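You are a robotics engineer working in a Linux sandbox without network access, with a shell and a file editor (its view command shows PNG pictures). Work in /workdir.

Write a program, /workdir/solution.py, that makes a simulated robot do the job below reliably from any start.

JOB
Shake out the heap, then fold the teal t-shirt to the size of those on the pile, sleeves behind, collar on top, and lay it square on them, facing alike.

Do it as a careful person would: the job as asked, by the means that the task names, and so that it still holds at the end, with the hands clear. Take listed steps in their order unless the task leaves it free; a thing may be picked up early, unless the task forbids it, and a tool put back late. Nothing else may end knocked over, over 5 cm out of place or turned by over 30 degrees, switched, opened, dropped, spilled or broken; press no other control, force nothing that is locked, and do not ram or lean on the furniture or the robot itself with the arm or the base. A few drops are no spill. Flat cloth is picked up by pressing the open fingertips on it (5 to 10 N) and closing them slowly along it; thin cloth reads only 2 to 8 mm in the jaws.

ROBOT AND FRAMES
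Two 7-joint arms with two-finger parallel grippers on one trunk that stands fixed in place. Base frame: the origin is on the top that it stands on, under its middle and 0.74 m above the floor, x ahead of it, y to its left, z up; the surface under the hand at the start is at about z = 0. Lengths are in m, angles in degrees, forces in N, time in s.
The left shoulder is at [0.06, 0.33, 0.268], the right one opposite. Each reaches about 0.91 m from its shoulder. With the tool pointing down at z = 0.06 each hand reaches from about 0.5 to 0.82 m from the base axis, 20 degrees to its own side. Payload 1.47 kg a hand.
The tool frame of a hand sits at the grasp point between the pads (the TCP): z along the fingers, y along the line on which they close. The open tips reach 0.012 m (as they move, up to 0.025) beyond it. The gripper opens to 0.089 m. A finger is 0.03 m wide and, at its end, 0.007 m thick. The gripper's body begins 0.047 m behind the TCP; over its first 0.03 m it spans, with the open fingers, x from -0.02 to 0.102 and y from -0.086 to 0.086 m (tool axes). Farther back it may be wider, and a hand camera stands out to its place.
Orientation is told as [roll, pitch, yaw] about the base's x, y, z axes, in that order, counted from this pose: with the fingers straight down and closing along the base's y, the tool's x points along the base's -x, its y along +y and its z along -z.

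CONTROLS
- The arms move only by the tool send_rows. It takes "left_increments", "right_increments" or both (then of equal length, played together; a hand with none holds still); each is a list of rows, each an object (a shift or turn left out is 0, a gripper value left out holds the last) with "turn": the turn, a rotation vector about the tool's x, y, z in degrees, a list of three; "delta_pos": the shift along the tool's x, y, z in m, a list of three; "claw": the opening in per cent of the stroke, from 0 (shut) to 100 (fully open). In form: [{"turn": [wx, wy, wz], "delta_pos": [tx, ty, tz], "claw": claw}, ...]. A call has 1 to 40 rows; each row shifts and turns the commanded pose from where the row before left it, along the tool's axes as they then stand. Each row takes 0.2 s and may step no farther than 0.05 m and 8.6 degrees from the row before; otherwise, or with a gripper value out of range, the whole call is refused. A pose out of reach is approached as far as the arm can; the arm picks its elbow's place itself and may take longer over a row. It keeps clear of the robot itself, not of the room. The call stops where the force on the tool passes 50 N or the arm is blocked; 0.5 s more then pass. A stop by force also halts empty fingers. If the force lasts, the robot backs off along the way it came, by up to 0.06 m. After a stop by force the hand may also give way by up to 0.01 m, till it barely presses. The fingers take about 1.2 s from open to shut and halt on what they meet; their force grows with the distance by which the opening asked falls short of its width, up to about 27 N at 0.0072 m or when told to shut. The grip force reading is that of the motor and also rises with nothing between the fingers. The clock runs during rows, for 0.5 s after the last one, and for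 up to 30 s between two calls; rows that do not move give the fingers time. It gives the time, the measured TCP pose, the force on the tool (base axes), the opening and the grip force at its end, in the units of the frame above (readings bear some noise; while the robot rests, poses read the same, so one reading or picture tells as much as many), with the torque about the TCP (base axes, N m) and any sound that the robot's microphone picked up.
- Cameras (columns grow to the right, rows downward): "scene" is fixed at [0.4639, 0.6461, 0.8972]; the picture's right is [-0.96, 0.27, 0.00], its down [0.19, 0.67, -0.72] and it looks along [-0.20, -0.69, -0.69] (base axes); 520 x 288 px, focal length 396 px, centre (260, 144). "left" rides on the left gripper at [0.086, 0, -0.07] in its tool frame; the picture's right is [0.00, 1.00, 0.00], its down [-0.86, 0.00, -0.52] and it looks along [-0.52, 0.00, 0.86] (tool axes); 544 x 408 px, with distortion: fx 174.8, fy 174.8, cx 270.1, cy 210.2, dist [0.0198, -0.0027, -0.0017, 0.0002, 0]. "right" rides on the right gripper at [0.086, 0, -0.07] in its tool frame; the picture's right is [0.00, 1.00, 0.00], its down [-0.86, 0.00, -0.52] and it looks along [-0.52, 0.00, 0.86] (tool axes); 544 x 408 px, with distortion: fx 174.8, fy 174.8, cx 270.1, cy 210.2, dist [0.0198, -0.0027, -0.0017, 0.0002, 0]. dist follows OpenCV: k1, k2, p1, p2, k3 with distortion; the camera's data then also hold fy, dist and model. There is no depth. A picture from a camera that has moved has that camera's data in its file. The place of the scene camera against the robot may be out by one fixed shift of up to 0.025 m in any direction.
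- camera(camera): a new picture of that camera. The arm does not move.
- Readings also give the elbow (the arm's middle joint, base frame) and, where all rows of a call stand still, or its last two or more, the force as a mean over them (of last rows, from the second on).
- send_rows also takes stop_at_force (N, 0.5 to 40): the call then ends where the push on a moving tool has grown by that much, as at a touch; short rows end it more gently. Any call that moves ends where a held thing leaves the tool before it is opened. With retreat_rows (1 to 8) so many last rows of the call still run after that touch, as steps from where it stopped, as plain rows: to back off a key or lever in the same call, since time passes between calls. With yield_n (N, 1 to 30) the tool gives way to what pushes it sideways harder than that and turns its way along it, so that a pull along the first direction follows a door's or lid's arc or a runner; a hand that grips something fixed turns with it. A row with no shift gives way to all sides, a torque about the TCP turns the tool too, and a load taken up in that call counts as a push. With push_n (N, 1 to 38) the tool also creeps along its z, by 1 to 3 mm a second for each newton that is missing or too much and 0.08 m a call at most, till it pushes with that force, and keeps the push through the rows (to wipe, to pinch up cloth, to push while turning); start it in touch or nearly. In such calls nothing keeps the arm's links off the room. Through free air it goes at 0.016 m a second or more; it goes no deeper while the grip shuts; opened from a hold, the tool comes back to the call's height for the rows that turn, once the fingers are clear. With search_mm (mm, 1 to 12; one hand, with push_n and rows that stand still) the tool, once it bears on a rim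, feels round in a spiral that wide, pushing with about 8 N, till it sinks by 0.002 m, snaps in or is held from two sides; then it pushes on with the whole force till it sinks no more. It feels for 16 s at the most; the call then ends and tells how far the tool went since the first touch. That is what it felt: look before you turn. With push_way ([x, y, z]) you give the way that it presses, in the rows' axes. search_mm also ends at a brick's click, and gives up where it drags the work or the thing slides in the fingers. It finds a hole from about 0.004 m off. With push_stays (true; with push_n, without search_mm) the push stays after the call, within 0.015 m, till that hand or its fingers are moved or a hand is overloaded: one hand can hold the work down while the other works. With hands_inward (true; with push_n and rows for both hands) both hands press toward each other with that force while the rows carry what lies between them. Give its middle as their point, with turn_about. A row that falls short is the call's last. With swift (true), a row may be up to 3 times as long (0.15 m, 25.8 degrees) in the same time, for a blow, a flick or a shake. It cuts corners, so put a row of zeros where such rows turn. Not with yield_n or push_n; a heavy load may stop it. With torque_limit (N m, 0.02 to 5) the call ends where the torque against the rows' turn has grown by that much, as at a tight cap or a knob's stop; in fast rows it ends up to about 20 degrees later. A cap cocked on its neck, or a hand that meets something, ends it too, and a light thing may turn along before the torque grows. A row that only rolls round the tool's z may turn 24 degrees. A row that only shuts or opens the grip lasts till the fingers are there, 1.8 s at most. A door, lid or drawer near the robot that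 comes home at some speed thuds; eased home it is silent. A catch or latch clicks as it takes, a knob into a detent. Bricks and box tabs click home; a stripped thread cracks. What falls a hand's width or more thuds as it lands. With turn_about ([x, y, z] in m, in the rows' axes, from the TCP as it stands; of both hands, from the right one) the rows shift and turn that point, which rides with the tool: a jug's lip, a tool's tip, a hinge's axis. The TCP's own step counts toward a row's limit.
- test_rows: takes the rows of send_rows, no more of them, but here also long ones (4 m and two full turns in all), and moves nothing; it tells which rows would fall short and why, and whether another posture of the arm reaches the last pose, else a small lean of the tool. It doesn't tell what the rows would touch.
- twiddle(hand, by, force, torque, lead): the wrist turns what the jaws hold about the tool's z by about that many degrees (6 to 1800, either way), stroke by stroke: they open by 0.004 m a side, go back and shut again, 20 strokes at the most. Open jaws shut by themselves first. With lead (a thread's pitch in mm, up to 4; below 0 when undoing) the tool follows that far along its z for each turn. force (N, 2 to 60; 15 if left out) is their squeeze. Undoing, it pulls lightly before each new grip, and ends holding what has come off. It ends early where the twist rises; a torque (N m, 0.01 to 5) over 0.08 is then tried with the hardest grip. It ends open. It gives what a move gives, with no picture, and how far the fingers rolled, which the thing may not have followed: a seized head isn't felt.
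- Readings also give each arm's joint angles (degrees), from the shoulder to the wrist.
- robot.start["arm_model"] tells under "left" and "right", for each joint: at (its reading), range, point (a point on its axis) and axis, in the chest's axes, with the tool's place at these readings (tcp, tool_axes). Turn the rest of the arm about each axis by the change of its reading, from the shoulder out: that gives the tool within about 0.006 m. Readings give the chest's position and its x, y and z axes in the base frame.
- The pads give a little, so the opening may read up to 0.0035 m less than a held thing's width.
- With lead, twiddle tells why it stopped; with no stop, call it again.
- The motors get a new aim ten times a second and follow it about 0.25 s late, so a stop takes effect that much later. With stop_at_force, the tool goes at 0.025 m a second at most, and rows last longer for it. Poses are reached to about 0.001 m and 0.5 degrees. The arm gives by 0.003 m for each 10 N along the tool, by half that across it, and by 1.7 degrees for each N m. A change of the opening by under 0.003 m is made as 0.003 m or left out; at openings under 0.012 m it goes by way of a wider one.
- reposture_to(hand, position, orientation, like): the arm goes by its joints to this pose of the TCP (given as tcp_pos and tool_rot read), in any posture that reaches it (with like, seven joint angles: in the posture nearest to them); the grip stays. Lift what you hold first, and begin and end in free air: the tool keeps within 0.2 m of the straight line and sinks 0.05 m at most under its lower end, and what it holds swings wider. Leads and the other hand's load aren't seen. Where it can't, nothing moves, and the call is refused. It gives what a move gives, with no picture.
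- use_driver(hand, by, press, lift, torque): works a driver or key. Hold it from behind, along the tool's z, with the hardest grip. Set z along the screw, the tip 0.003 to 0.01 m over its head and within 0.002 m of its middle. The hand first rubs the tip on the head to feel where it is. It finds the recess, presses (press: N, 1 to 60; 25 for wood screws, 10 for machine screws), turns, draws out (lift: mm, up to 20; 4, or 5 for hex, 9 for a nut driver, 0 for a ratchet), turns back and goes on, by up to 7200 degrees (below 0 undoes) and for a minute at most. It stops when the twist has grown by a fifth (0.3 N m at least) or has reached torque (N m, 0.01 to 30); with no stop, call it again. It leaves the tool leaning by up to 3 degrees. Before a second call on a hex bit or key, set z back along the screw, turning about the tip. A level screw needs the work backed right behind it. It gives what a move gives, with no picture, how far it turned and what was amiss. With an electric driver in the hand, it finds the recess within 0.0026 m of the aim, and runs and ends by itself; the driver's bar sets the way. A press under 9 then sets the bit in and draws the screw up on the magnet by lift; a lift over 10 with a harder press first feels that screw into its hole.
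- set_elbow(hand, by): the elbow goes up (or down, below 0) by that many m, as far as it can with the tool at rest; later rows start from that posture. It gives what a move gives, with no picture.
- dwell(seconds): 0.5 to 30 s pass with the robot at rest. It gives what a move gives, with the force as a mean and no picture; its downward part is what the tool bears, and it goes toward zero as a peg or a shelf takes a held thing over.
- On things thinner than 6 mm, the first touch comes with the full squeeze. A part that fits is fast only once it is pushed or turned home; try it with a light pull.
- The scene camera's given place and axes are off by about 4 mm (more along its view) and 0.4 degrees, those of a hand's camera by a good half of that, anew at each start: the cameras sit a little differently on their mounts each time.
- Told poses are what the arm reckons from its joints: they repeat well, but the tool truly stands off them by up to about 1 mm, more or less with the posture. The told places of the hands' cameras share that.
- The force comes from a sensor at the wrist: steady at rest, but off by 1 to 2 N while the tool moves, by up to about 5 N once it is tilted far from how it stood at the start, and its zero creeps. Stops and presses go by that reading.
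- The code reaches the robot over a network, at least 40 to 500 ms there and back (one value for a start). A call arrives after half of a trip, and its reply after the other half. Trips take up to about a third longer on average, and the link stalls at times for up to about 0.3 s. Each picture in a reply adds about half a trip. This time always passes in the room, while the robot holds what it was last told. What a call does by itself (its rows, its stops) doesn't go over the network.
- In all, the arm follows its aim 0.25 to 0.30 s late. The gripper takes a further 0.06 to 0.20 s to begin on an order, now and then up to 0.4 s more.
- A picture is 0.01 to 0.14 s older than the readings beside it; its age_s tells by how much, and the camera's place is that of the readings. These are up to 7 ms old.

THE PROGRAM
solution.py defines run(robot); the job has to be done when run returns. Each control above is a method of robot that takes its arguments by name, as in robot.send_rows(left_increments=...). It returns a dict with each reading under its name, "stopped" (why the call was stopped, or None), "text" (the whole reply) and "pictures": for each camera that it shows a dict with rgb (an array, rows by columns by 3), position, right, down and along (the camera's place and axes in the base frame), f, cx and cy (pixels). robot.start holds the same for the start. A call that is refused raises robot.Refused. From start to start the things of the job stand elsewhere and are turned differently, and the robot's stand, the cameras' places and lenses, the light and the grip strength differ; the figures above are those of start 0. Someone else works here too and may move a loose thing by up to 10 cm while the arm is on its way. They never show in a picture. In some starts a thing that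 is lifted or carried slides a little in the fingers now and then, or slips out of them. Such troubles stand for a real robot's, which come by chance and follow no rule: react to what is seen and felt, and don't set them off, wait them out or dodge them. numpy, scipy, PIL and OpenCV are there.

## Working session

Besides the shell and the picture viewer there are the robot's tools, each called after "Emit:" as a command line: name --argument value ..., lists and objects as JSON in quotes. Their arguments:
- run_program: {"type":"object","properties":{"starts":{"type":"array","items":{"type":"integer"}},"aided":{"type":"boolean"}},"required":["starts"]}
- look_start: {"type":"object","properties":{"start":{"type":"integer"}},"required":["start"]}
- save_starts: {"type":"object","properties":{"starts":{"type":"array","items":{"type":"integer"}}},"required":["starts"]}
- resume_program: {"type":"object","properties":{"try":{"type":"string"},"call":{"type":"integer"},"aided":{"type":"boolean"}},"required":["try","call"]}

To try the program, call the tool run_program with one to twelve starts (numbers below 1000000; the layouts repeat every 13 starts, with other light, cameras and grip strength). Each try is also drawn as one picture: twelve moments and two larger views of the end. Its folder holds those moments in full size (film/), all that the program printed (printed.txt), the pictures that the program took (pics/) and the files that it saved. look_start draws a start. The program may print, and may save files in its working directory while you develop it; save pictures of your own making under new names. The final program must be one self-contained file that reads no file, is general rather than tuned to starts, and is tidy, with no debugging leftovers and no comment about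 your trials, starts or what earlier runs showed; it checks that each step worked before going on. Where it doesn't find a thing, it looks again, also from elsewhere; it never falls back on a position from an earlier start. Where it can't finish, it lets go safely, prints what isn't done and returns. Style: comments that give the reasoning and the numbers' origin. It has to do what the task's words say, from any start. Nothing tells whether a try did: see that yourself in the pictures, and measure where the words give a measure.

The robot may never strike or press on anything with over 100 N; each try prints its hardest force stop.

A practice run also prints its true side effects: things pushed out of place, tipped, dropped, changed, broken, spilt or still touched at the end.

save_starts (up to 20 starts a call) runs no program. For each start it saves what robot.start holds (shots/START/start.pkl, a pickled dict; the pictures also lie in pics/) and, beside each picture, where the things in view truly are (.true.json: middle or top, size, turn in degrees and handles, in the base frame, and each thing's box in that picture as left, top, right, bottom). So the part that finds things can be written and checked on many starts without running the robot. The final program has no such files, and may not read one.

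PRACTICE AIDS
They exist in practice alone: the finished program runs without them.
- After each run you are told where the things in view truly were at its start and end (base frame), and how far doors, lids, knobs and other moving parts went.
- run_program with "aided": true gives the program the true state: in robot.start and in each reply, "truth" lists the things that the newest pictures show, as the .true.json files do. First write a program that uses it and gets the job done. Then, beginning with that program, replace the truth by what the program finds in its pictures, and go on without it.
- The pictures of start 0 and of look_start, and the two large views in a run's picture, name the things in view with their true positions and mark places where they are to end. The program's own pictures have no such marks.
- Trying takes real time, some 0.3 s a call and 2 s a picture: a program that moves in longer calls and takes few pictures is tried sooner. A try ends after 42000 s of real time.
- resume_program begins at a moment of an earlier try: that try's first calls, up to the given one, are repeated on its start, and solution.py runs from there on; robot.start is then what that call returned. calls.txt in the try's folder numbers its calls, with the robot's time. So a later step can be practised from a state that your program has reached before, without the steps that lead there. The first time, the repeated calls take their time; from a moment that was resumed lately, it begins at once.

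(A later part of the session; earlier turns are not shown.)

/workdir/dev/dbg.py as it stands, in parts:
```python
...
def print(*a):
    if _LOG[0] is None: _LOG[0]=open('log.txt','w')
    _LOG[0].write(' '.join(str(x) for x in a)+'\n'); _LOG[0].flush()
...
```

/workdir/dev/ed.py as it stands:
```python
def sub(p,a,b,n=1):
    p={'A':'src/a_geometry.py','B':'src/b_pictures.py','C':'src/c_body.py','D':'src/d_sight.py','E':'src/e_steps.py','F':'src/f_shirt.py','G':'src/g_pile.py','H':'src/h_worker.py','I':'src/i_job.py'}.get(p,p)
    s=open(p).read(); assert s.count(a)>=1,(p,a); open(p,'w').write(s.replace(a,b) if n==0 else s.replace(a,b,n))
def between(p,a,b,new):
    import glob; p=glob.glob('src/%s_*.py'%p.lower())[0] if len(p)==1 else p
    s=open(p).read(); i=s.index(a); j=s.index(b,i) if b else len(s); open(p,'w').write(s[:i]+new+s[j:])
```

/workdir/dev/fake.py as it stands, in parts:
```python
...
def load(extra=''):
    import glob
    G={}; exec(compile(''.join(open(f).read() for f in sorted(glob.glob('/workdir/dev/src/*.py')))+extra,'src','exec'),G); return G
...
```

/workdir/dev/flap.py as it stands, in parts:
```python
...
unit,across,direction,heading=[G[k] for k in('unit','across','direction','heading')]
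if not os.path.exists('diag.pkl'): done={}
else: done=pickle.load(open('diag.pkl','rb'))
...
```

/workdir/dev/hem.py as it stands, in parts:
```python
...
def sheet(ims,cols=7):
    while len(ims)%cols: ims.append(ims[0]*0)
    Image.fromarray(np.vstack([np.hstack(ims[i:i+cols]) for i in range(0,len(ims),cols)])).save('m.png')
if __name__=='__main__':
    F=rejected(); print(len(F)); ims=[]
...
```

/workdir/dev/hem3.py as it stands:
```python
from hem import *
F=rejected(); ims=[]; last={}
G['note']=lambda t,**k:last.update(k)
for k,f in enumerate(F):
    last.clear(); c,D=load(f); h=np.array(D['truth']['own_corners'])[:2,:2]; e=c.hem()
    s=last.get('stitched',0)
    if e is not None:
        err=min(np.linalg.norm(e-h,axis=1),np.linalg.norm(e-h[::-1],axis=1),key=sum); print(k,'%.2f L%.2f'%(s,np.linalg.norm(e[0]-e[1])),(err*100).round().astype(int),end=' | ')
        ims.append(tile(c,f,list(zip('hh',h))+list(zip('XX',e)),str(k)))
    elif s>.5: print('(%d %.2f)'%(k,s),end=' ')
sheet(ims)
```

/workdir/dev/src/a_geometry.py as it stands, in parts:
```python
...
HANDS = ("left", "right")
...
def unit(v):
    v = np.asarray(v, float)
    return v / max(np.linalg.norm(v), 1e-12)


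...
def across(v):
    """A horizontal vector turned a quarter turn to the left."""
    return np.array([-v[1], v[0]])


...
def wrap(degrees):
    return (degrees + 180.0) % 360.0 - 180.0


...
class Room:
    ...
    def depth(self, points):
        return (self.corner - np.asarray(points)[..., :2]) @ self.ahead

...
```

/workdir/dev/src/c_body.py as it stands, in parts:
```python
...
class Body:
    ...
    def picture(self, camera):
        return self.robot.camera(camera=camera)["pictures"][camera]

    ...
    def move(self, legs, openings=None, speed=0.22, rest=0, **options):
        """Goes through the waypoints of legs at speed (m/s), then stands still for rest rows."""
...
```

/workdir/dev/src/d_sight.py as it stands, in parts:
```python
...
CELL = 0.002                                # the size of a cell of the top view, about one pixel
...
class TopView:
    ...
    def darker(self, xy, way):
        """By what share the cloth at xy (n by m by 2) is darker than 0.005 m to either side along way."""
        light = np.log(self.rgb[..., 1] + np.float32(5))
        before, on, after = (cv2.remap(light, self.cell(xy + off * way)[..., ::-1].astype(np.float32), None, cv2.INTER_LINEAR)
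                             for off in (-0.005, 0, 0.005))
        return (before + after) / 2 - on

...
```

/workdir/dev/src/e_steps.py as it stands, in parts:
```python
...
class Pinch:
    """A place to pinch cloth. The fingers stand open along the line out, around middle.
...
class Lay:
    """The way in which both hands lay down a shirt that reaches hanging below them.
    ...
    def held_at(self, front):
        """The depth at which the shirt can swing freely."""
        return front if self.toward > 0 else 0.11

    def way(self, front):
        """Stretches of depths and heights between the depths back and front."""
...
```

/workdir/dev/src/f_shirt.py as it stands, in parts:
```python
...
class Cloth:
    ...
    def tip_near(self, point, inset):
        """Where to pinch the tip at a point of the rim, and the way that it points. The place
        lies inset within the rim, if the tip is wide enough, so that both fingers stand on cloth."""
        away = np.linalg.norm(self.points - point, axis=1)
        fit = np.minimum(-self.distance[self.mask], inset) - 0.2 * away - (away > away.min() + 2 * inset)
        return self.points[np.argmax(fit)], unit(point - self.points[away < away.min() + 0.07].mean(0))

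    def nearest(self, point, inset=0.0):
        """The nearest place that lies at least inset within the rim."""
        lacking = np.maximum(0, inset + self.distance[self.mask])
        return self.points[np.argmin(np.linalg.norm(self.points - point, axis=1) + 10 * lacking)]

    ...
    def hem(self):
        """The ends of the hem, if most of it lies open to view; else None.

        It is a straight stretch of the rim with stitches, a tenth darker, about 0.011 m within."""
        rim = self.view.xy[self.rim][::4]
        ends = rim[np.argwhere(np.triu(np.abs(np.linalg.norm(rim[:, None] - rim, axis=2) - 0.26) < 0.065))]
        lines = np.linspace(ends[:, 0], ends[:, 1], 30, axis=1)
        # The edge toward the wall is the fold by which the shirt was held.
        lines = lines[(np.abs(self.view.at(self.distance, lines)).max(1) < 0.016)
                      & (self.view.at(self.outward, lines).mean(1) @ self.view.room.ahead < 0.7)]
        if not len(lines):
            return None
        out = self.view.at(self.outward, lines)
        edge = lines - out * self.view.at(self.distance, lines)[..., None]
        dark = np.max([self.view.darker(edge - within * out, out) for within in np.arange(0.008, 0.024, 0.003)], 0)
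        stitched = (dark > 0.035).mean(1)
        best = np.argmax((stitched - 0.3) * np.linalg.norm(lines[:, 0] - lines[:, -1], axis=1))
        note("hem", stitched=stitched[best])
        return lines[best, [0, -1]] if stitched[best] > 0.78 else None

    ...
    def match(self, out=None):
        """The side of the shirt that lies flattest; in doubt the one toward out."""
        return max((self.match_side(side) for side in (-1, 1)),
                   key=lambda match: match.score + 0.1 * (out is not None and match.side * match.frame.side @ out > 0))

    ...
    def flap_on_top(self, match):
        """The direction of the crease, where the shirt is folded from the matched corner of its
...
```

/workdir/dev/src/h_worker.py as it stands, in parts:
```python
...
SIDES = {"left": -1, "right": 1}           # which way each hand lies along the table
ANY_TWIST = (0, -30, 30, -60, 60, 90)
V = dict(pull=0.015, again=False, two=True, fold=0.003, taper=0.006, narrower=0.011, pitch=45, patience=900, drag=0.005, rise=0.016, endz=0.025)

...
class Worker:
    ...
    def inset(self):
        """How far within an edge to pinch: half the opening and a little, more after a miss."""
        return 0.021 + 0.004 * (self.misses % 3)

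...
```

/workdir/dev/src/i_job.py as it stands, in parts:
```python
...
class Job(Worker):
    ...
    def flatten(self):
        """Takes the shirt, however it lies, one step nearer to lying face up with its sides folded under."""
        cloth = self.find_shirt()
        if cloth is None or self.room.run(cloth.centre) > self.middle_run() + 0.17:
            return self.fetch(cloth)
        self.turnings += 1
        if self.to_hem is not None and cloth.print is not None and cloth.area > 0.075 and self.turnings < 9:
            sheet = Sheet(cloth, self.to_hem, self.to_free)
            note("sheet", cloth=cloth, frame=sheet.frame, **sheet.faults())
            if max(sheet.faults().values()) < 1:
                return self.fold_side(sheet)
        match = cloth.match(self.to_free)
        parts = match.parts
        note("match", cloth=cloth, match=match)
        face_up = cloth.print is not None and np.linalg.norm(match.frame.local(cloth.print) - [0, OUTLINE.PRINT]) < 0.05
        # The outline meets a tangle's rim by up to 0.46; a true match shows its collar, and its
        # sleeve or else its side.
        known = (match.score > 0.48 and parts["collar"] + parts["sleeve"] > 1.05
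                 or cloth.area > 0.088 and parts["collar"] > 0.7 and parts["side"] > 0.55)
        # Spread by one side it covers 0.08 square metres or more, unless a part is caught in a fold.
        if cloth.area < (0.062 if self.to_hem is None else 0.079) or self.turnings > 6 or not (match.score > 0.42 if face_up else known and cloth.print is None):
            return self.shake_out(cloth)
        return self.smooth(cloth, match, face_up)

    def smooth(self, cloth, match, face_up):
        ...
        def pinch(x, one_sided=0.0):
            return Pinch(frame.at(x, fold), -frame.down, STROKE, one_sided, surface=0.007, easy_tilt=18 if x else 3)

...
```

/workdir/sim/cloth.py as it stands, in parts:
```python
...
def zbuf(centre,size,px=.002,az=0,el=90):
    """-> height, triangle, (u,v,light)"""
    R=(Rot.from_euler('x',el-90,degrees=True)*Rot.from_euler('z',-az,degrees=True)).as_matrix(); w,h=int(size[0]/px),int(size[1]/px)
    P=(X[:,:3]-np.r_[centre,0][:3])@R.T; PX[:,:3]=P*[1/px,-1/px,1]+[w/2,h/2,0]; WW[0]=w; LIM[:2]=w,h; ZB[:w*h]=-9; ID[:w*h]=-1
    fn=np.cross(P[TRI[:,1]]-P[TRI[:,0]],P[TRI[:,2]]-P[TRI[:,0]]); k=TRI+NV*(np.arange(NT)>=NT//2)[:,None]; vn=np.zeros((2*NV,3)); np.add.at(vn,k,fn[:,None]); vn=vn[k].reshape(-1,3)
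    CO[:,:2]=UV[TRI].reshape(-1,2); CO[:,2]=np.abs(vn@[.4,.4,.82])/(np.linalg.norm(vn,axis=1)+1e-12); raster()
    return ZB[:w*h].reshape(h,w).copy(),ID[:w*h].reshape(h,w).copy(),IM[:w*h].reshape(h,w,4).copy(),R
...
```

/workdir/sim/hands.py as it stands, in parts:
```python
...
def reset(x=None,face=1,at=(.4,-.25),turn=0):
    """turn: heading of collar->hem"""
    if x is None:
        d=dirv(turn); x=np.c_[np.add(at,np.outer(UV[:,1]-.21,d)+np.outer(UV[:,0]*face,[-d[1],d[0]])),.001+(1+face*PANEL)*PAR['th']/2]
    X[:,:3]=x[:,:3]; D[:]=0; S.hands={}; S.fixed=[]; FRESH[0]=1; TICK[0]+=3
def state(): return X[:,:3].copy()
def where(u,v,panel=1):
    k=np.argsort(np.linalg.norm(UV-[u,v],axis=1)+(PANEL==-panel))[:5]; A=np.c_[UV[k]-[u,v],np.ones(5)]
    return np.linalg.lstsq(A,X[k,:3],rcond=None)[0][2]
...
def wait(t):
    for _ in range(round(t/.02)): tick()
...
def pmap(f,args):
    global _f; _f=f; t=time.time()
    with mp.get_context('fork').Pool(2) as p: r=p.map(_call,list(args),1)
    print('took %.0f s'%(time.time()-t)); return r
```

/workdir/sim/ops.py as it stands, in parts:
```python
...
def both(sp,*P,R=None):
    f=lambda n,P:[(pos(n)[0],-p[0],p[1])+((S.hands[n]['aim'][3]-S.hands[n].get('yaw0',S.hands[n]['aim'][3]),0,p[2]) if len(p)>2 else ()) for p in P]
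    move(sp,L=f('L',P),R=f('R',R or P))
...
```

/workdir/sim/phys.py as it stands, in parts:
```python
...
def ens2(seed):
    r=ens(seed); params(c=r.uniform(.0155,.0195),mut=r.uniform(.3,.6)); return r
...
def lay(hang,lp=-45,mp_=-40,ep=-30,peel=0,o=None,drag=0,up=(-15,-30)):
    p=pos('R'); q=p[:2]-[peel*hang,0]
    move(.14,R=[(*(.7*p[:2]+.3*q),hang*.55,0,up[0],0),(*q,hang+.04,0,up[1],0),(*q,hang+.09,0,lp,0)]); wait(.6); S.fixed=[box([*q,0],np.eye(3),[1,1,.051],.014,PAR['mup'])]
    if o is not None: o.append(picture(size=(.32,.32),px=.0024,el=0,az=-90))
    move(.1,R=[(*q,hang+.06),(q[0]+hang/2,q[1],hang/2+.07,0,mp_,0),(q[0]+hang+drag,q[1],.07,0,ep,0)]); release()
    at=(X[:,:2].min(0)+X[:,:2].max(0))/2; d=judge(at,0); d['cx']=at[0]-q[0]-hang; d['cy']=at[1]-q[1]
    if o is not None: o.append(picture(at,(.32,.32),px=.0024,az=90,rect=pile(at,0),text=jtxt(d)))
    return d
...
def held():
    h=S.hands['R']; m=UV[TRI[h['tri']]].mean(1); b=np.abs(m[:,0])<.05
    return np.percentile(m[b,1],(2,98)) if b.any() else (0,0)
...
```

```bash
cd /workdir/dev; python3 - <<'E'
from ed import *
sub('D','''        """By what share the cloth at xy (n by m by 2) is darker than 0.005 m to either side along way."""''','''        """By what share the cloth at xy (n by m by 2) is darker than 0.005 m to both sides along way."""''')
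sub('D','return (before + after) / 2 - on','return np.minimum(before, after) - on')
sub('F','np.arange(0.008, 0.024, 0.003)','np.arange(0.007, 0.024, CELL)')
sub('F','(dark > 0.035).mean(1)','(dark > 0.04).mean(1)')
sub('F','stitched[best] > 0.78','stitched[best] > 0.75')
E
python3 hem3.py | sed 's/([^)]*) //g'; echo; cd ../sim; sed -n 160,198p cloth.py | cut -c1-260; grep -n "def ens2" -A3 *.py | cut -c1-260 | head
```

```text
0 0.90 L0.32 [0 1] | 2 0.87 L0.22 [8 2] | 13 0.97 L0.25 [1 2] | 14 0.93 L0.25 [0 2] | 16 1.00 L0.26 [1 4] | 18 1.00 L0.31 [1 1] | 20 1.00 L0.23 [4 1] | 22 0.90 L0.21 [2 7] | 28 1.00 L0.22 [8 1] | 29 0.90 L0.28 [ 2 30] | 30 0.80 L0.29 [1 2] | 31 1.00 L0.28 [1 3] | 32 0.77 L0.25 [2 1] | 34 1.00 L0.25 [2 1] | 36 1.00 L0.31 [1 0] | 37 0.93 L0.29 [1 3] | 38 0.93 L0.27 [1 1] | 43 1.00 L0.31 [0 0] | 45 0.83 L0.21 [4 3] | 46 1.00 L0.26 [1 1] | 47 1.00 L0.29 [0 0] | 48 1.00 L0.27 [1 1] | 49 0.93 L0.20 [8 2] | 51 0.93 L0.32 [0 6] | 52 1.00 L0.20 [1 5] | 55 1.00 L0.27 [3 2] | 56 0.93 L0.27 [1 1] | 57 1.00 L0.31 [1 0] | 58 0.90 L0.20 [3 6] | 60 0.93 L0.29 [1 2] | 64 0.97 L0.28 [1 0] | 66 1.00 L0.29 [1 0] | 67 0.97 L0.28 [4 6] | 68 1.00 L0.30 [0 1] | 69 1.00 L0.32 [1 1] | 72 0.97 L0.24 [3 2] | 73 0.87 L0.20 [9 2] | 74 0.93 L0.29 [2 3] | 76 0.97 L0.26 [1 4] | 78 0.97 L0.24 [2 2] | 80 0.90 L0.24 [1 1] | 
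def params(**kw):
    PAR.update(kw); p=PAR; m=p['rho']*AREA/NV; g=lambda k:(lambda a:a/(1+2*a))(k*DT*DT/m)
    e=np.abs(UV[_E[:,0]]-UV[_E[:,1]]); k=p['k']*np.where(e.min(1)>.55*e.max(1),p['shear'] if GRID else 1,1); KSE[:]=g(k); KCE[:]=g(np.minimum(k,p['k']*p['comp'])); KB[:]=p['rho']*9.81*p['c']**3*DT*DT/m; TH[:]=p['th']; MU[:]=p['mu']; MUT[:]=p['mut']
    AIR[:]=p['air']*DT/18; AIR2[:]=p['air2']/54; DAMP[:]=p['damp']*DT
params()
# ---- z-buffer
PX=arr((NV,4)); CO=arr((NT*3,4)); ZB=arr(1000*1000); ID=arr(1000*1000,I); IM=arr((1000*1000,4)); WW=arr(1,I); LIM=arr(4)
@jit
def raster():
    for t in range(NT):
        a=PX[T[t,0]]; b=PX[T[t,1]]; c=PX[T[t,2]]; lo=max(min(min(a,b),c),0.); hi=min(max(max(a,b),c)+1.,LIM); b=b-a; c=c-a; r=1./(b.x*c.y-b.y*c.x+1e-9)
        for y in range(int(lo.y),int(hi.y)):
            for x in range(int(lo.x),int(hi.x)):
                px=x-a.x; py=y-a.y; u=(px*c.y-py*c.x)*r; v=(py*b.x-px*b.y)*r; z=a.z+u*b.z+v*c.z; k=y*WW+x
                if min(min(u,v),1.-u-v)>=-1e-4 and z>ZB[k]:
                    ZB[k]=z; ID[k]=t; IM[k]=CO[t*3]*(1.-u-v)+CO[t*3+1]*u+CO[t*3+2]*v
def zbuf(centre,size,px=.002,az=0,el=90):
    """-> height, triangle, (u,v,light)"""
    R=(Rot.from_euler('x',el-90,degrees=True)*Rot.from_euler('z',-az,degrees=True)).as_matrix(); w,h=int(size[0]/px),int(size[1]/px)
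    P=(X[:,:3]-np.r_[centre,0][:3])@R.T; PX[:,:3]=P*[1/px,-1/px,1]+[w/2,h/2,0]; WW[0]=w; LIM[:2]=w,h; ZB[:w*h]=-9; ID[:w*h]=-1
    fn=np.cross(P[TRI[:,1]]-P[TRI[:,0]],P[TRI[:,2]]-P[TRI[:,0]]); k=TRI+NV*(np.arange(NT)>=NT//2)[:,None]; vn=np.zeros((2*NV,3)); np.add.at(vn,k,fn[:,None]); vn=vn[k].reshape(-1,3)
    CO[:,:2]=UV[TRI].reshape(-1,2); CO[:,2]=np.abs(vn@[.4,.4,.82])/(np.linalg.norm(vn,axis=1)+1e-12); raster()
    return ZB[:w*h].reshape(h,w).copy(),ID[:w*h].reshape(h,w).copy(),IM[:w*h].reshape(h,w,4).copy(),R
def picture(centre=None,size=(.54,.44),px=.002,az=0,el=90,text='',rect=None):
    if centre is None: centre=(X[:,:3].min(0)+X[:,:3].max(0))/2
    z,t,m,R=zbuf(centre,size,px,az,el); u,v=np.abs(m[...,0]),m[...,1]; fr=t<NT//2
    col=np.where(fr[...,None],[60.,200,185],[70,165,215]); col[u>.145+.1*v]=[120,200,110]; r=np.hypot(u,v); col[(r>.048)&(r<.06)|(v>.408)]*=.7
    col[fr&(u/.027+np.abs(v-.13)/.033<1)]=[255,170,40]
    zz=np.where(t<0,z[t>=0].min() if (t>=0).any() else 0,z); ao=np.clip(1-45*(cv2.GaussianBlur(zz,(0,0),.005/px)-zz),.55,1.1)
    im=np.where((t<0)[...,None],225,col*(.25+.85*m[...,2:3]))*ao[...,None]; im=np.clip(im,0,255).astype(np.uint8)
    if rect is not None: cv2.polylines(im,[np.int32((((rect-np.r_[centre,0][:3])@R.T)[:,:2]*[1/px,-1/px]+np.array(z.shape[::-1])/2))],True,(255,0,0))
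    for k,s in enumerate(str(text).split('\n')): cv2.putText(im,s,(2,10+11*k),0,.35,(160,0,0),1)
    im[-1]=im[:,-1]=0; return im
def sheet(ims,cols=6,name='/workdir/dev/m.png'):
    h=max(i.shape[0] for i in ims); w=max(i.shape[1] for i in ims); W=np.zeros((h*-(-len(ims)//cols),w*min(cols,len(ims)),3),np.uint8)
    for k,i in enumerate(ims): W[k//cols*h:,k%cols*w:][:i.shape[0],:i.shape[1]]=i
    cv2.imwrite(name,W[...,::-1])
NX=arr(1,I); HIT=arr((9999,2),I)
@jit
phys.py:30:def ens2(seed):
phys.py-31-    r=ens(seed); params(c=r.uniform(.0155,.0195),mut=r.uniform(.3,.6)); return r
phys.py-32-KEEP=[False]
phys.py-33-def lay(hang,lp=-45,mp_=-40,ep=-30,peel=0,o=None,drag=0,up=(-15,-30)):
```

```bash
cd /workdir/dev; grep -n "class Room" -A32 src/a_geometry.py; grep -n "def load" -A8 fake.py; sed -n 75,90p src/d_sight.py
```

```text
221:class Room:
222-    """The table and what limits the arms around it.
223-
224-    Table coordinates are (depth, run): the distance from the back edge and from the left end.
225-    The sizes were measured in the cameras' pictures; where the table stands is found anew."""
226-
227-    LENGTH, DEPTH = 1.19, 0.60
228-    SHELF_DEPTH, SHELF_HEIGHT = 0.30, 0.64      # with 0.05 m to spare at its edge
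229-    # The post between the arms (ends and radius): its foot, its bracket, and the rod that
230-    # leans backward.
231-    POST = [([0, 0, 0], [0, 0, 0.05], 0.052), ([0.04, 0, 0.12], [-0.04, 0, 0.12], 0.04),
232-            ([-0.004, 0, 0.12], [-0.2, 0, 0.9], 0.025)]
233-
234-    def __init__(self, corner, angle):
235-        self.corner = np.asarray(corner, float)      # back left corner
236-        self.angle = angle
237-        self.ahead = direction(angle)                # toward the wall
238-        self.left = across(self.ahead)
239-        self.pile = None
240-
241-    def place(self, depth, run):
242-        return self.corner - depth * self.ahead - run * self.left
243-
244-    def depth(self, points):
245-        return (self.corner - np.asarray(points)[..., :2]) @ self.ahead
246-
247-    def run(self, points):
248-        return (self.corner - np.asarray(points)[..., :2]) @ self.left
249-
250-    def clearance(self, balls, radii):
251-        """Distances of balls from the nearest of walls, shelf, post and pile."""
252-        depth, z = self.depth(balls), balls[..., 2]
253-        # The shelf's brackets slope down to 0.04 m below it at the wall.
39:def load(extra=''):
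40-    import glob
41-    G={}; exec(compile(''.join(open(f).read() for f in sorted(glob.glob('/workdir/dev/src/*.py')))+extra,'src','exec'),G); return G
42-def painter(G,polys):
43-    import cv2
44-    def render(p):
45-        im=np.full(p['rgb'].shape,150,np.uint8)
46-        for poly in polys():
47-            poly=np.asarray(poly); dense=np.concatenate([np.linspace(poly[i-1],poly[i],12) for i in range(len(poly))])
    def darker(self, xy, way):
        """By what share the cloth at xy (n by m by 2) is darker than 0.005 m to both sides along way."""
        light = np.log(self.rgb[..., 1] + np.float32(5))
        before, on, after = (cv2.remap(light, self.cell(xy + off * way)[..., ::-1].astype(np.float32), None, cv2.INTER_LINEAR)
                             for off in (-0.005, 0, 0.005))
        return np.minimum(before, after) - on

    def cloth_parts(self, without=False):
        """The patches of cloth, the largest first, each with the share of wood around it."""
        labels, count = ndimage.label(ndimage.binary_opening((self.least_teal > 0.33) & ~np.asarray(without)))
        bare = self.seen & (self.teal < 0.25)
        wood = self.warm > np.median(self.warm[bare]) + 0.17
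        sizes = np.bincount(labels.ravel(), minlength=count + 1)[1:] * CELL ** 2
        parts = []
        for k in np.argsort(-sizes)[:np.sum(sizes > 0.006)]:
            mask = ndimage.binary_fill_holes(labels == k + 1)
```

```bash
cd /workdir/dev; python3 - <<'E'
from ed import *
sub('I','''        if cloth.area < (0.062 if self.to_hem is None else 0.079) or self.turnings > 6 or not (match.score > 0.42 if face_up else known and cloth.print is None):
            return self.shake_out(cloth)
        return self.smooth(cloth, match, face_up)
''','''        usable = cloth.area > (0.062 if self.to_hem is None else 0.079) and (match.score > 0.42 if face_up else known and cloth.print is None)
        if usable and self.turnings < 8:
            return self.smooth(cloth, match, face_up)
        hem = cloth.hem() if self.turnings < 4 else None
        return self.shake_out(cloth) if hem is None else self.spread_by_hem(cloth, hem)

    def spread_by_hem(self, cloth, ends):
        """Hung from both ends of its hem, the shirt falls open, though its sleeves droop."""
        left, right = sorted(ends, key=self.room.run)
        along = unit(right - left)
        self.spread({hand: Pinch(cloth.nearest(end - 0.02 * SIDES[hand] * along, self.inset() - 0.002), across(along),
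                                 twists=(0, -20, 20, -40, 40), surface=0.005) for hand, end in zip(HANDS, (left, right))},
                    0.3, Lay(V["hemhang"], V["hemway"]))
        self.to_hem, self.to_free = None, -self.room.left
        return self.flatten
''')
sub('H','V = dict(','V = dict(hemhang=0.4, hemway=1, ')
E
cd ../sim; cat > g1.py <<'E'
import sys; sys.path.append('/workdir/dev')
from phys import *
import fake,copy,pickle,os
G=fake.load(); J=G['Job']; room=G['Room']((0,0),90); NM=dict(left='L',right='R'); SD=G['SIDES']; hd=G['heading']; wrap=G['wrap']
BASE=G['TopView'](room,[])
def see():
    v=copy.copy(BASE); h,w=v.warm.shape; c=v.xy[0,0]+[w*.001,-h*.001]; sz=(w*.002+1e-5,h*.002+1e-5)
    z,t,m,R=zbuf(c,sz); u,vv=np.abs(m[...,0]),m[...,1]; k=t>=0; fr=k&(t<NT//2); zz=np.where(k,z,0)
    g=150*np.where(k,.6+.45*m[...,2],1)*np.clip(1-45*(cv2.GaussianBlur(zz,(0,0),2.5)-zz),.7,1.02)*(1-.2*(k&(np.abs(vv-.409)<.002)|fr&(np.abs(np.hypot(u,vv)-.056)<.002)))
    v.rgb=np.repeat(cv2.GaussianBlur(g,(0,0),.7).astype(np.uint8)[...,None],3,2); v.warm=fr*(u/.027+np.abs(vv-.135)/.033<1)*1.
    return G['Cloth'](v,G['ndimage'].binary_fill_holes(k))
class B:
    holding=property(lambda s:{h for h in NM if NM[h] in S.hands}); aim=property(lambda s:{h:pos(n) for h,n in NM.items() if n in S.hands})
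class Done(Exception): pass
def lim(r):
    return [2,2,4,9][r.randint(4)]
class Job(J):
    def __init__(s,r):
        s.room=room; s.body=B(); s.r=r; s.misses=s.turnings=s.setbacks=0; s.to_hem=s.to_free=None; s.creased=False; s.story=[]; s.ims=[]; s.cost=0; s.limit=9
    def middle_run(s): return .42
    def find_shirt(s,*a): return see()
    def release(s,hands=('left','right')): release(*[NM[h] for h in hands if NM[h] in S.hands])
    def grab(s,ps):
        pinch(**{NM[h]:(p.middle+s.r.normal(0,.002,2),hd(p.out),p.opening,lim(s.r)) for h,p in ps.items()})
        if any(len(h['r'])==0 for h in S.hands.values()): raise Done('miss')
    def hang(s,cloth,tips):
        g,out=cloth.tip_near(tips[0],.021); s.grab({'left':G['Pinch'](g,G['across'](out),.04)}); s.cost+=20; s.story+=['h']
        move(.35,L=[(*(.7*g+.3*np.array([.42,-.17])),.22),(.42,-.17,.42),(.62,-.17,.5)]); move(.5,L=[(.62,-.17,.39),(.62,-.17,.5)]*3); wait(.5); move(.3,L=[(.37,-.16,.27),(.13,-.15,.03)]); wait(.4)
    def spread(s,ps,widest,lay,turns=None):
        s.grab(ps); s.cost+=30; held={h:pos(n)[:2] for h,n in NM.items()}; w=min(widest,np.linalg.norm(held['left']-held['right'])); front=min(lay.front,.41); d=lay.held_at(front); hi=lay.hanging+.035
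        T={h:wrap(180-hd(held['left']-held['right'])+(turns or {}).get(h,0)) for h in NM}; top={h:np.array([.42+SD[h]*w/2,-d,hi]) for h in NM}
        move(.3,**{NM[h]:[(*(.6*held[h]+.4*top[h][:2]),.2,.4*T[h]),(*top[h],T[h])] for h in NM})
        move(.05,2.5,L=[(.42-widest/2,)],R=[(.42+widest/2,)]); w=pos('R')[0]-pos('L')[0]-.015; move(.05,L=[(.42-w/2,)],R=[(.42+w/2,)])
        both(.3,*[(d-.06*lay.toward,hi-.01),(d,hi)]*2); a,b,c=lay.way(front); both(.05,*a); wait(.5); both(.16,*[(*p,lay.pitch/2*(k+1)/2) for k,p in enumerate(b)],(*c[0],lay.pitch))
        s.to_free,s.creased=-lay.toward*room.ahead,False; release(); s.ims.append(picture((.42,-.21),(.6,.48),px=.003,text=''.join(s.story)))
        if len(s.ims)>=s.limit: raise Done('long')
    def shake_out(s,c): s.story+=['D']; return J.shake_out(s,c)
    def smooth(s,c,m,up): s.story+=['U' if up else 'F' if c.flap_on_top(m) is None else 'f']; return J.smooth(s,c,m,up)
    def spread_by_hem(s,*a): s.story+=['H']; return J.spread_by_hem(s,*a)
    def fold_side(s,sheet): raise Done('ok')
    def fetch(s,c): raise Done('far')
def wall(): S.fixed=[box([.5,.1,.3],np.eye(3),[1,.1,.5],.01,.4)]
def play(j,stage=None):
    stage=stage or j.flatten
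    try:
        while 1: stage=stage()
    except (Done,G['Failure']) as e: return str(e),''.join(j.story),j.cost,j.ims
def diag(seed):
    r=ens2(seed); reset(face=r.choice([-1,1]),at=(.4,-.3),turn=r.uniform(0,360)); wait(.1); pinch(L=(where(r.uniform(-.14,.14),r.uniform(.05,.4)),0))
    move(.4,L=[(.4,-.27,.45)]); wait(.3); move(.3,L=[(.4+r.normal(0,.03),-.27+r.normal(0,.03),.2,r.normal(0,40)),(.4,-.27,.06)]); release(); wall()
    j=Job(r); j.limit=1; o=play(j); return state(),o
if __name__=='__main__':
    R=pmap(diag,range(60)); R=[(k,)+r for k,r in enumerate(R) if r[1][0]=='long']; pickle.dump([r[:2] for r in R],open('diag.pkl','wb')); sheet([r[2][3][0] for r in R],9); print(len(R))
E
timeout 570 python3 g1.py
```

```text
took 344 s
26
```

View /workdir/dev/m.png

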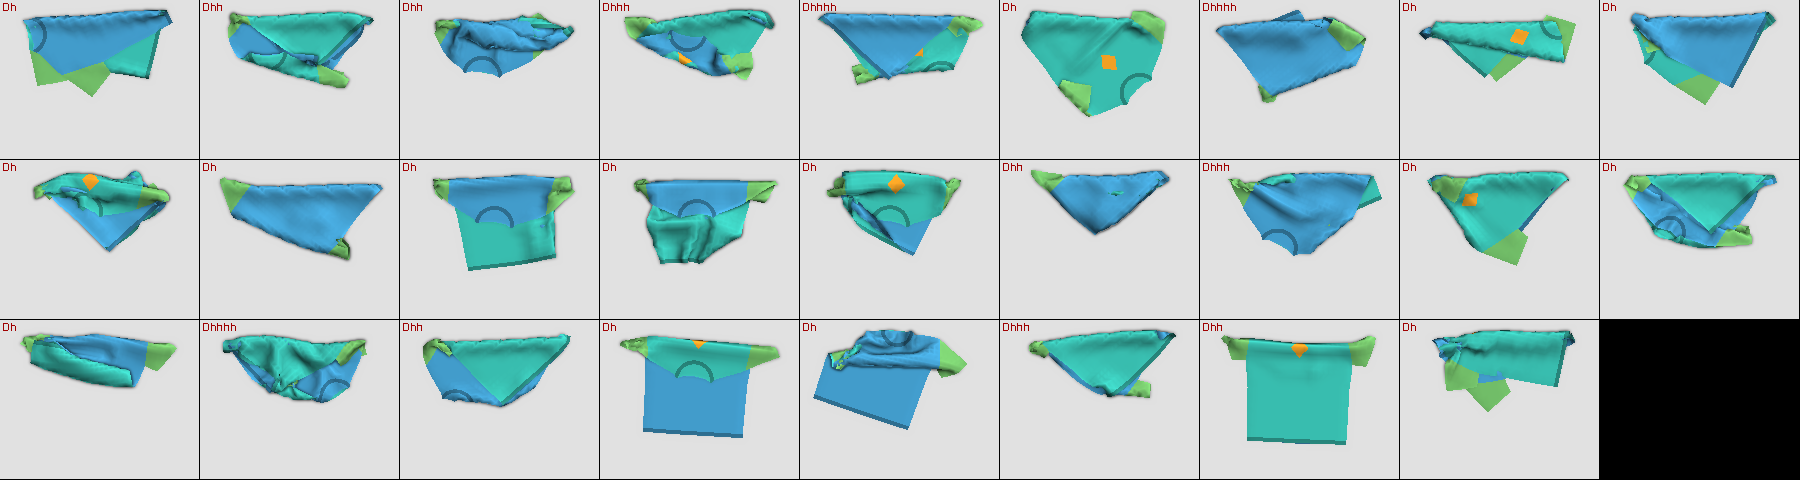

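```bash
cd /workdir/sim; cat > g2.py <<'E'
from g1 import *
DG=pickle.load(open('diag.pkl','rb'))
def ideal_diag(seed):
    r=ens2(seed); f=r.choice([-1,1]); s=r.choice([-1,1]); reset(face=f,at=(.42,-.3),turn=90*r.choice([-1,1])); wait(.1); wall(); j=Job(r)
    a,b=sorted([where(s*.225,.11 if seed%3 else .15)[:2] if seed%4 else where(s*.1,.045)[:2],where(-s*.132,.402)[:2]],key=lambda p:p[0]); o=G['across'](b-a)
    j.spread(dict(left=G['Pinch'](a,o),right=G['Pinch'](b,o)),.47,G['Lay'](.3)); return seed,state()
if len(DG)<30: DG+=pmap(ideal_diag,range(100,124)); pickle.dump(DG,open('diag.pkl','wb'))
def start(k): r=ens2(DG[k][0]); reset(DG[k][1]); wall(); return Job(r)
def stop(c): raise Done('shake')
def run(k,**v):
    j=start(k); G['V'].update(v); im=picture((.42,-.21),(.6,.48),px=.003,text=k); j.limit=5; j.shake_out=stop; c=see(); o=play(j,lambda:j.spread_by_hem(c,c.hem())); return o[:3]+([im]+o[3],)
K=[k for k in range(len(DG)) if start(k) and see().hem() is not None]
def go(*Vs):
    rows=[]
    for v in Vs:
        R=pmap(lambda k:run(k,**v),K); print(v,sum(r[0]=='ok' for r in R),len(R),' '.join(r[1]+':'+r[0] for r in R))
        for i in range(bool(rows),3): rows+=[r[3][i] if len(r[3])>i else r[3][0]*0 for r in R[:20:max(1,len(R)//10)][:10]]
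    sheet(rows,min(10,len(K)))
if __name__=='__main__': print(K); go(dict(hemway=1),dict(hemway=-1))
E
timeout 570 python3 g2.py
```

```text
took 33 s
[0, 7, 8, 9, 11, 13, 19, 20, 21, 22, 24, 26, 30, 34, 38, 42, 46]
took 70 s
{'hemway': 1} 2 17 H:shake H:shake H:shake H:shake HF:ok H:shake H:shake H:shake HUUUU:long H:shake HFUUU:long HFUUU:long HFUUU:long HUUU:ok HFUUU:long HU:shake H:shake
took 77 s
{'hemway': -1} 6 17 HF:shake H:shake HFHH:shake HHHf:shake HU:ok H:shake HH:shake H:shake HF:ok HHFHF:long HU:ok HU:ok HU:ok HHHH:shake HU:ok HHHH:shake HUUUU:long
```

View /workdir/dev/m.png

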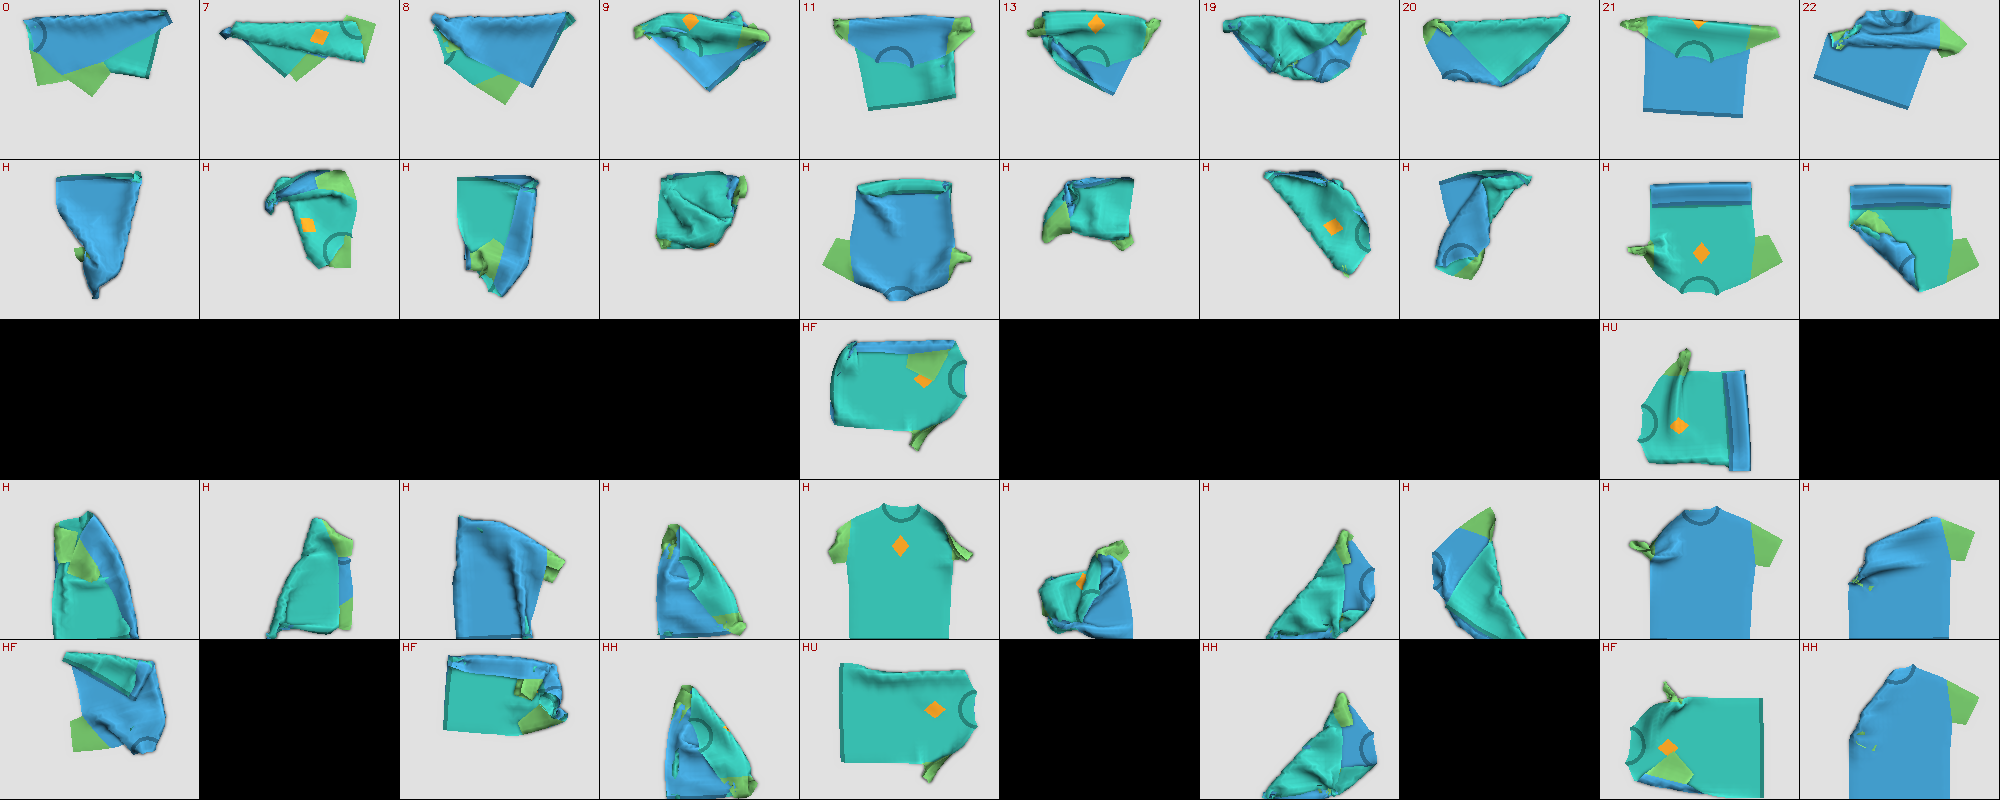

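```bash
cd /workdir/runs; for f in 01[45]*/log.txt; do awk -v f=$f '/flap top/{t=$2; w=1} w&&/ g[0-9]\.[0-9] .* g[0-9]\.[0-9]/{printf "%s %s ", substr(f,10,2), t; for(i=1;i<=NF;i++) if($i~/^g[0-9]/) printf "%s ",$i; printf "| "; w=0}' $f; done; echo
```

```text
26 top=True g6.0 g6.8 | 26 top=False g5.2 g3.6 | 26 top=False g4.4 g4.4 | 27 top=True g4.8 g6.7 | 27 top=False g4.8 g3.6 | 27 top=False g6.1 g3.2 | 27 top=False g5.7 g6.3 | 27 top=False g6.7 g2.7 | 27 top=False g7.1 g3.6 | 28 top=False g3.3 g5.9 | 28 top=False g5.5 g2.0 | 29 top=False g3.9 g4.8 | 29 top=True g5.3 g5.3 | 29 top=False g4.5 g5.3 | 30 top=False g3.7 g5.9 | 30 top=False g6.3 g4.4 | 31 top=False g3.1 g6.8 | 31 top=False g2.7 g3.1 | 32 top=True g4.7 g5.1 | 32 top=False g3.1 g2.3 | 32 top=False g7.0 g2.7 | 33 top=True g3.2 g4.3 | 33 top=False g5.1 g6.5 | 34 top=True g5.1 g4.8 | 34 top=False g2.9 g4.0 | 34 top=True g3.5 g7.2 | 35 top=False g3.1 g6.8 | 35 top=False g2.8 g5.3 | 36 top=False g8.0 g6.8 | 36 top=False g6.4 g3.6 | 37 top=False g6.7 g4.0 | 37 top=False g5.6 g1.9 | 38 top=False g3.2 g5.2 | 39 top=False g3.4 g3.0 | 40 top=False g6.4 g5.9 | 40 top=False g2.9 g3.5 | 41 top=False g3.5 g5.9 | 42 top=False g3.1 g3.7 | 43 top=True g6.1 g6.1 | 43 top=True g3.7 g4.4 | 43 top=False g3.7 g4.4 | 45 top=True g3.3 g5.9 | 46 top=True g3.6 g6.5 | 46 top=False g4.0 g3.6 | 47 top=True g4.8 g6.3 | 47 top=False g5.9 g4.8 | 48 top=False g3.0 g3.4 | 48 top=False g4.6 g6.8 | 
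```

```bash
cd /workdir/dev; python3 - <<'E'
from ed import *
sub('I','''        self.spread({hand: Pinch(cloth.nearest(end - 0.02 * SIDES[hand] * along, self.inset() - 0.002), across(along),''','''        self.spread({hand: Pinch(cloth.nearest(end - (V["hemin"] if self.room.depth(end) < 0.12 else 0.02) * SIDES[hand] * along, self.inset() - 0.002), across(along),''')
sub('H','V = dict(hemhang=0.4, hemway=1, ','V = dict(hemin=0.09, hemhang=0.4, hemway=-1, ')
E
cd ../sim; cat > g3.py <<'E'
from g2 import *
import g1,g2
g1.lim=lambda r:2
g2.K[:]=[0,8,9,20,26,30,34,38,42,46,7,11,13,21,24]
go(dict(hemin=.09),dict(hemin=.03))
E
timeout 570 python3 g3.py
```

```text
took 59 s
{'hemin': 0.09} 7 15 HHHF:shake H:shake HH:shake H:shake HU:ok HU:ok HHHHF:long HU:ok HU:ok HUUUU:long H:shake HU:ok H:shake HF:ok HU:ok
took 60 s
{'hemin': 0.03} 8 15 HH:shake HHHFU:long HHH:shake H:shake HU:ok HU:ok HHHH:shake HU:ok HU:ok HUU:ok HH:shake HU:ok H:shake HF:ok HU:ok
```

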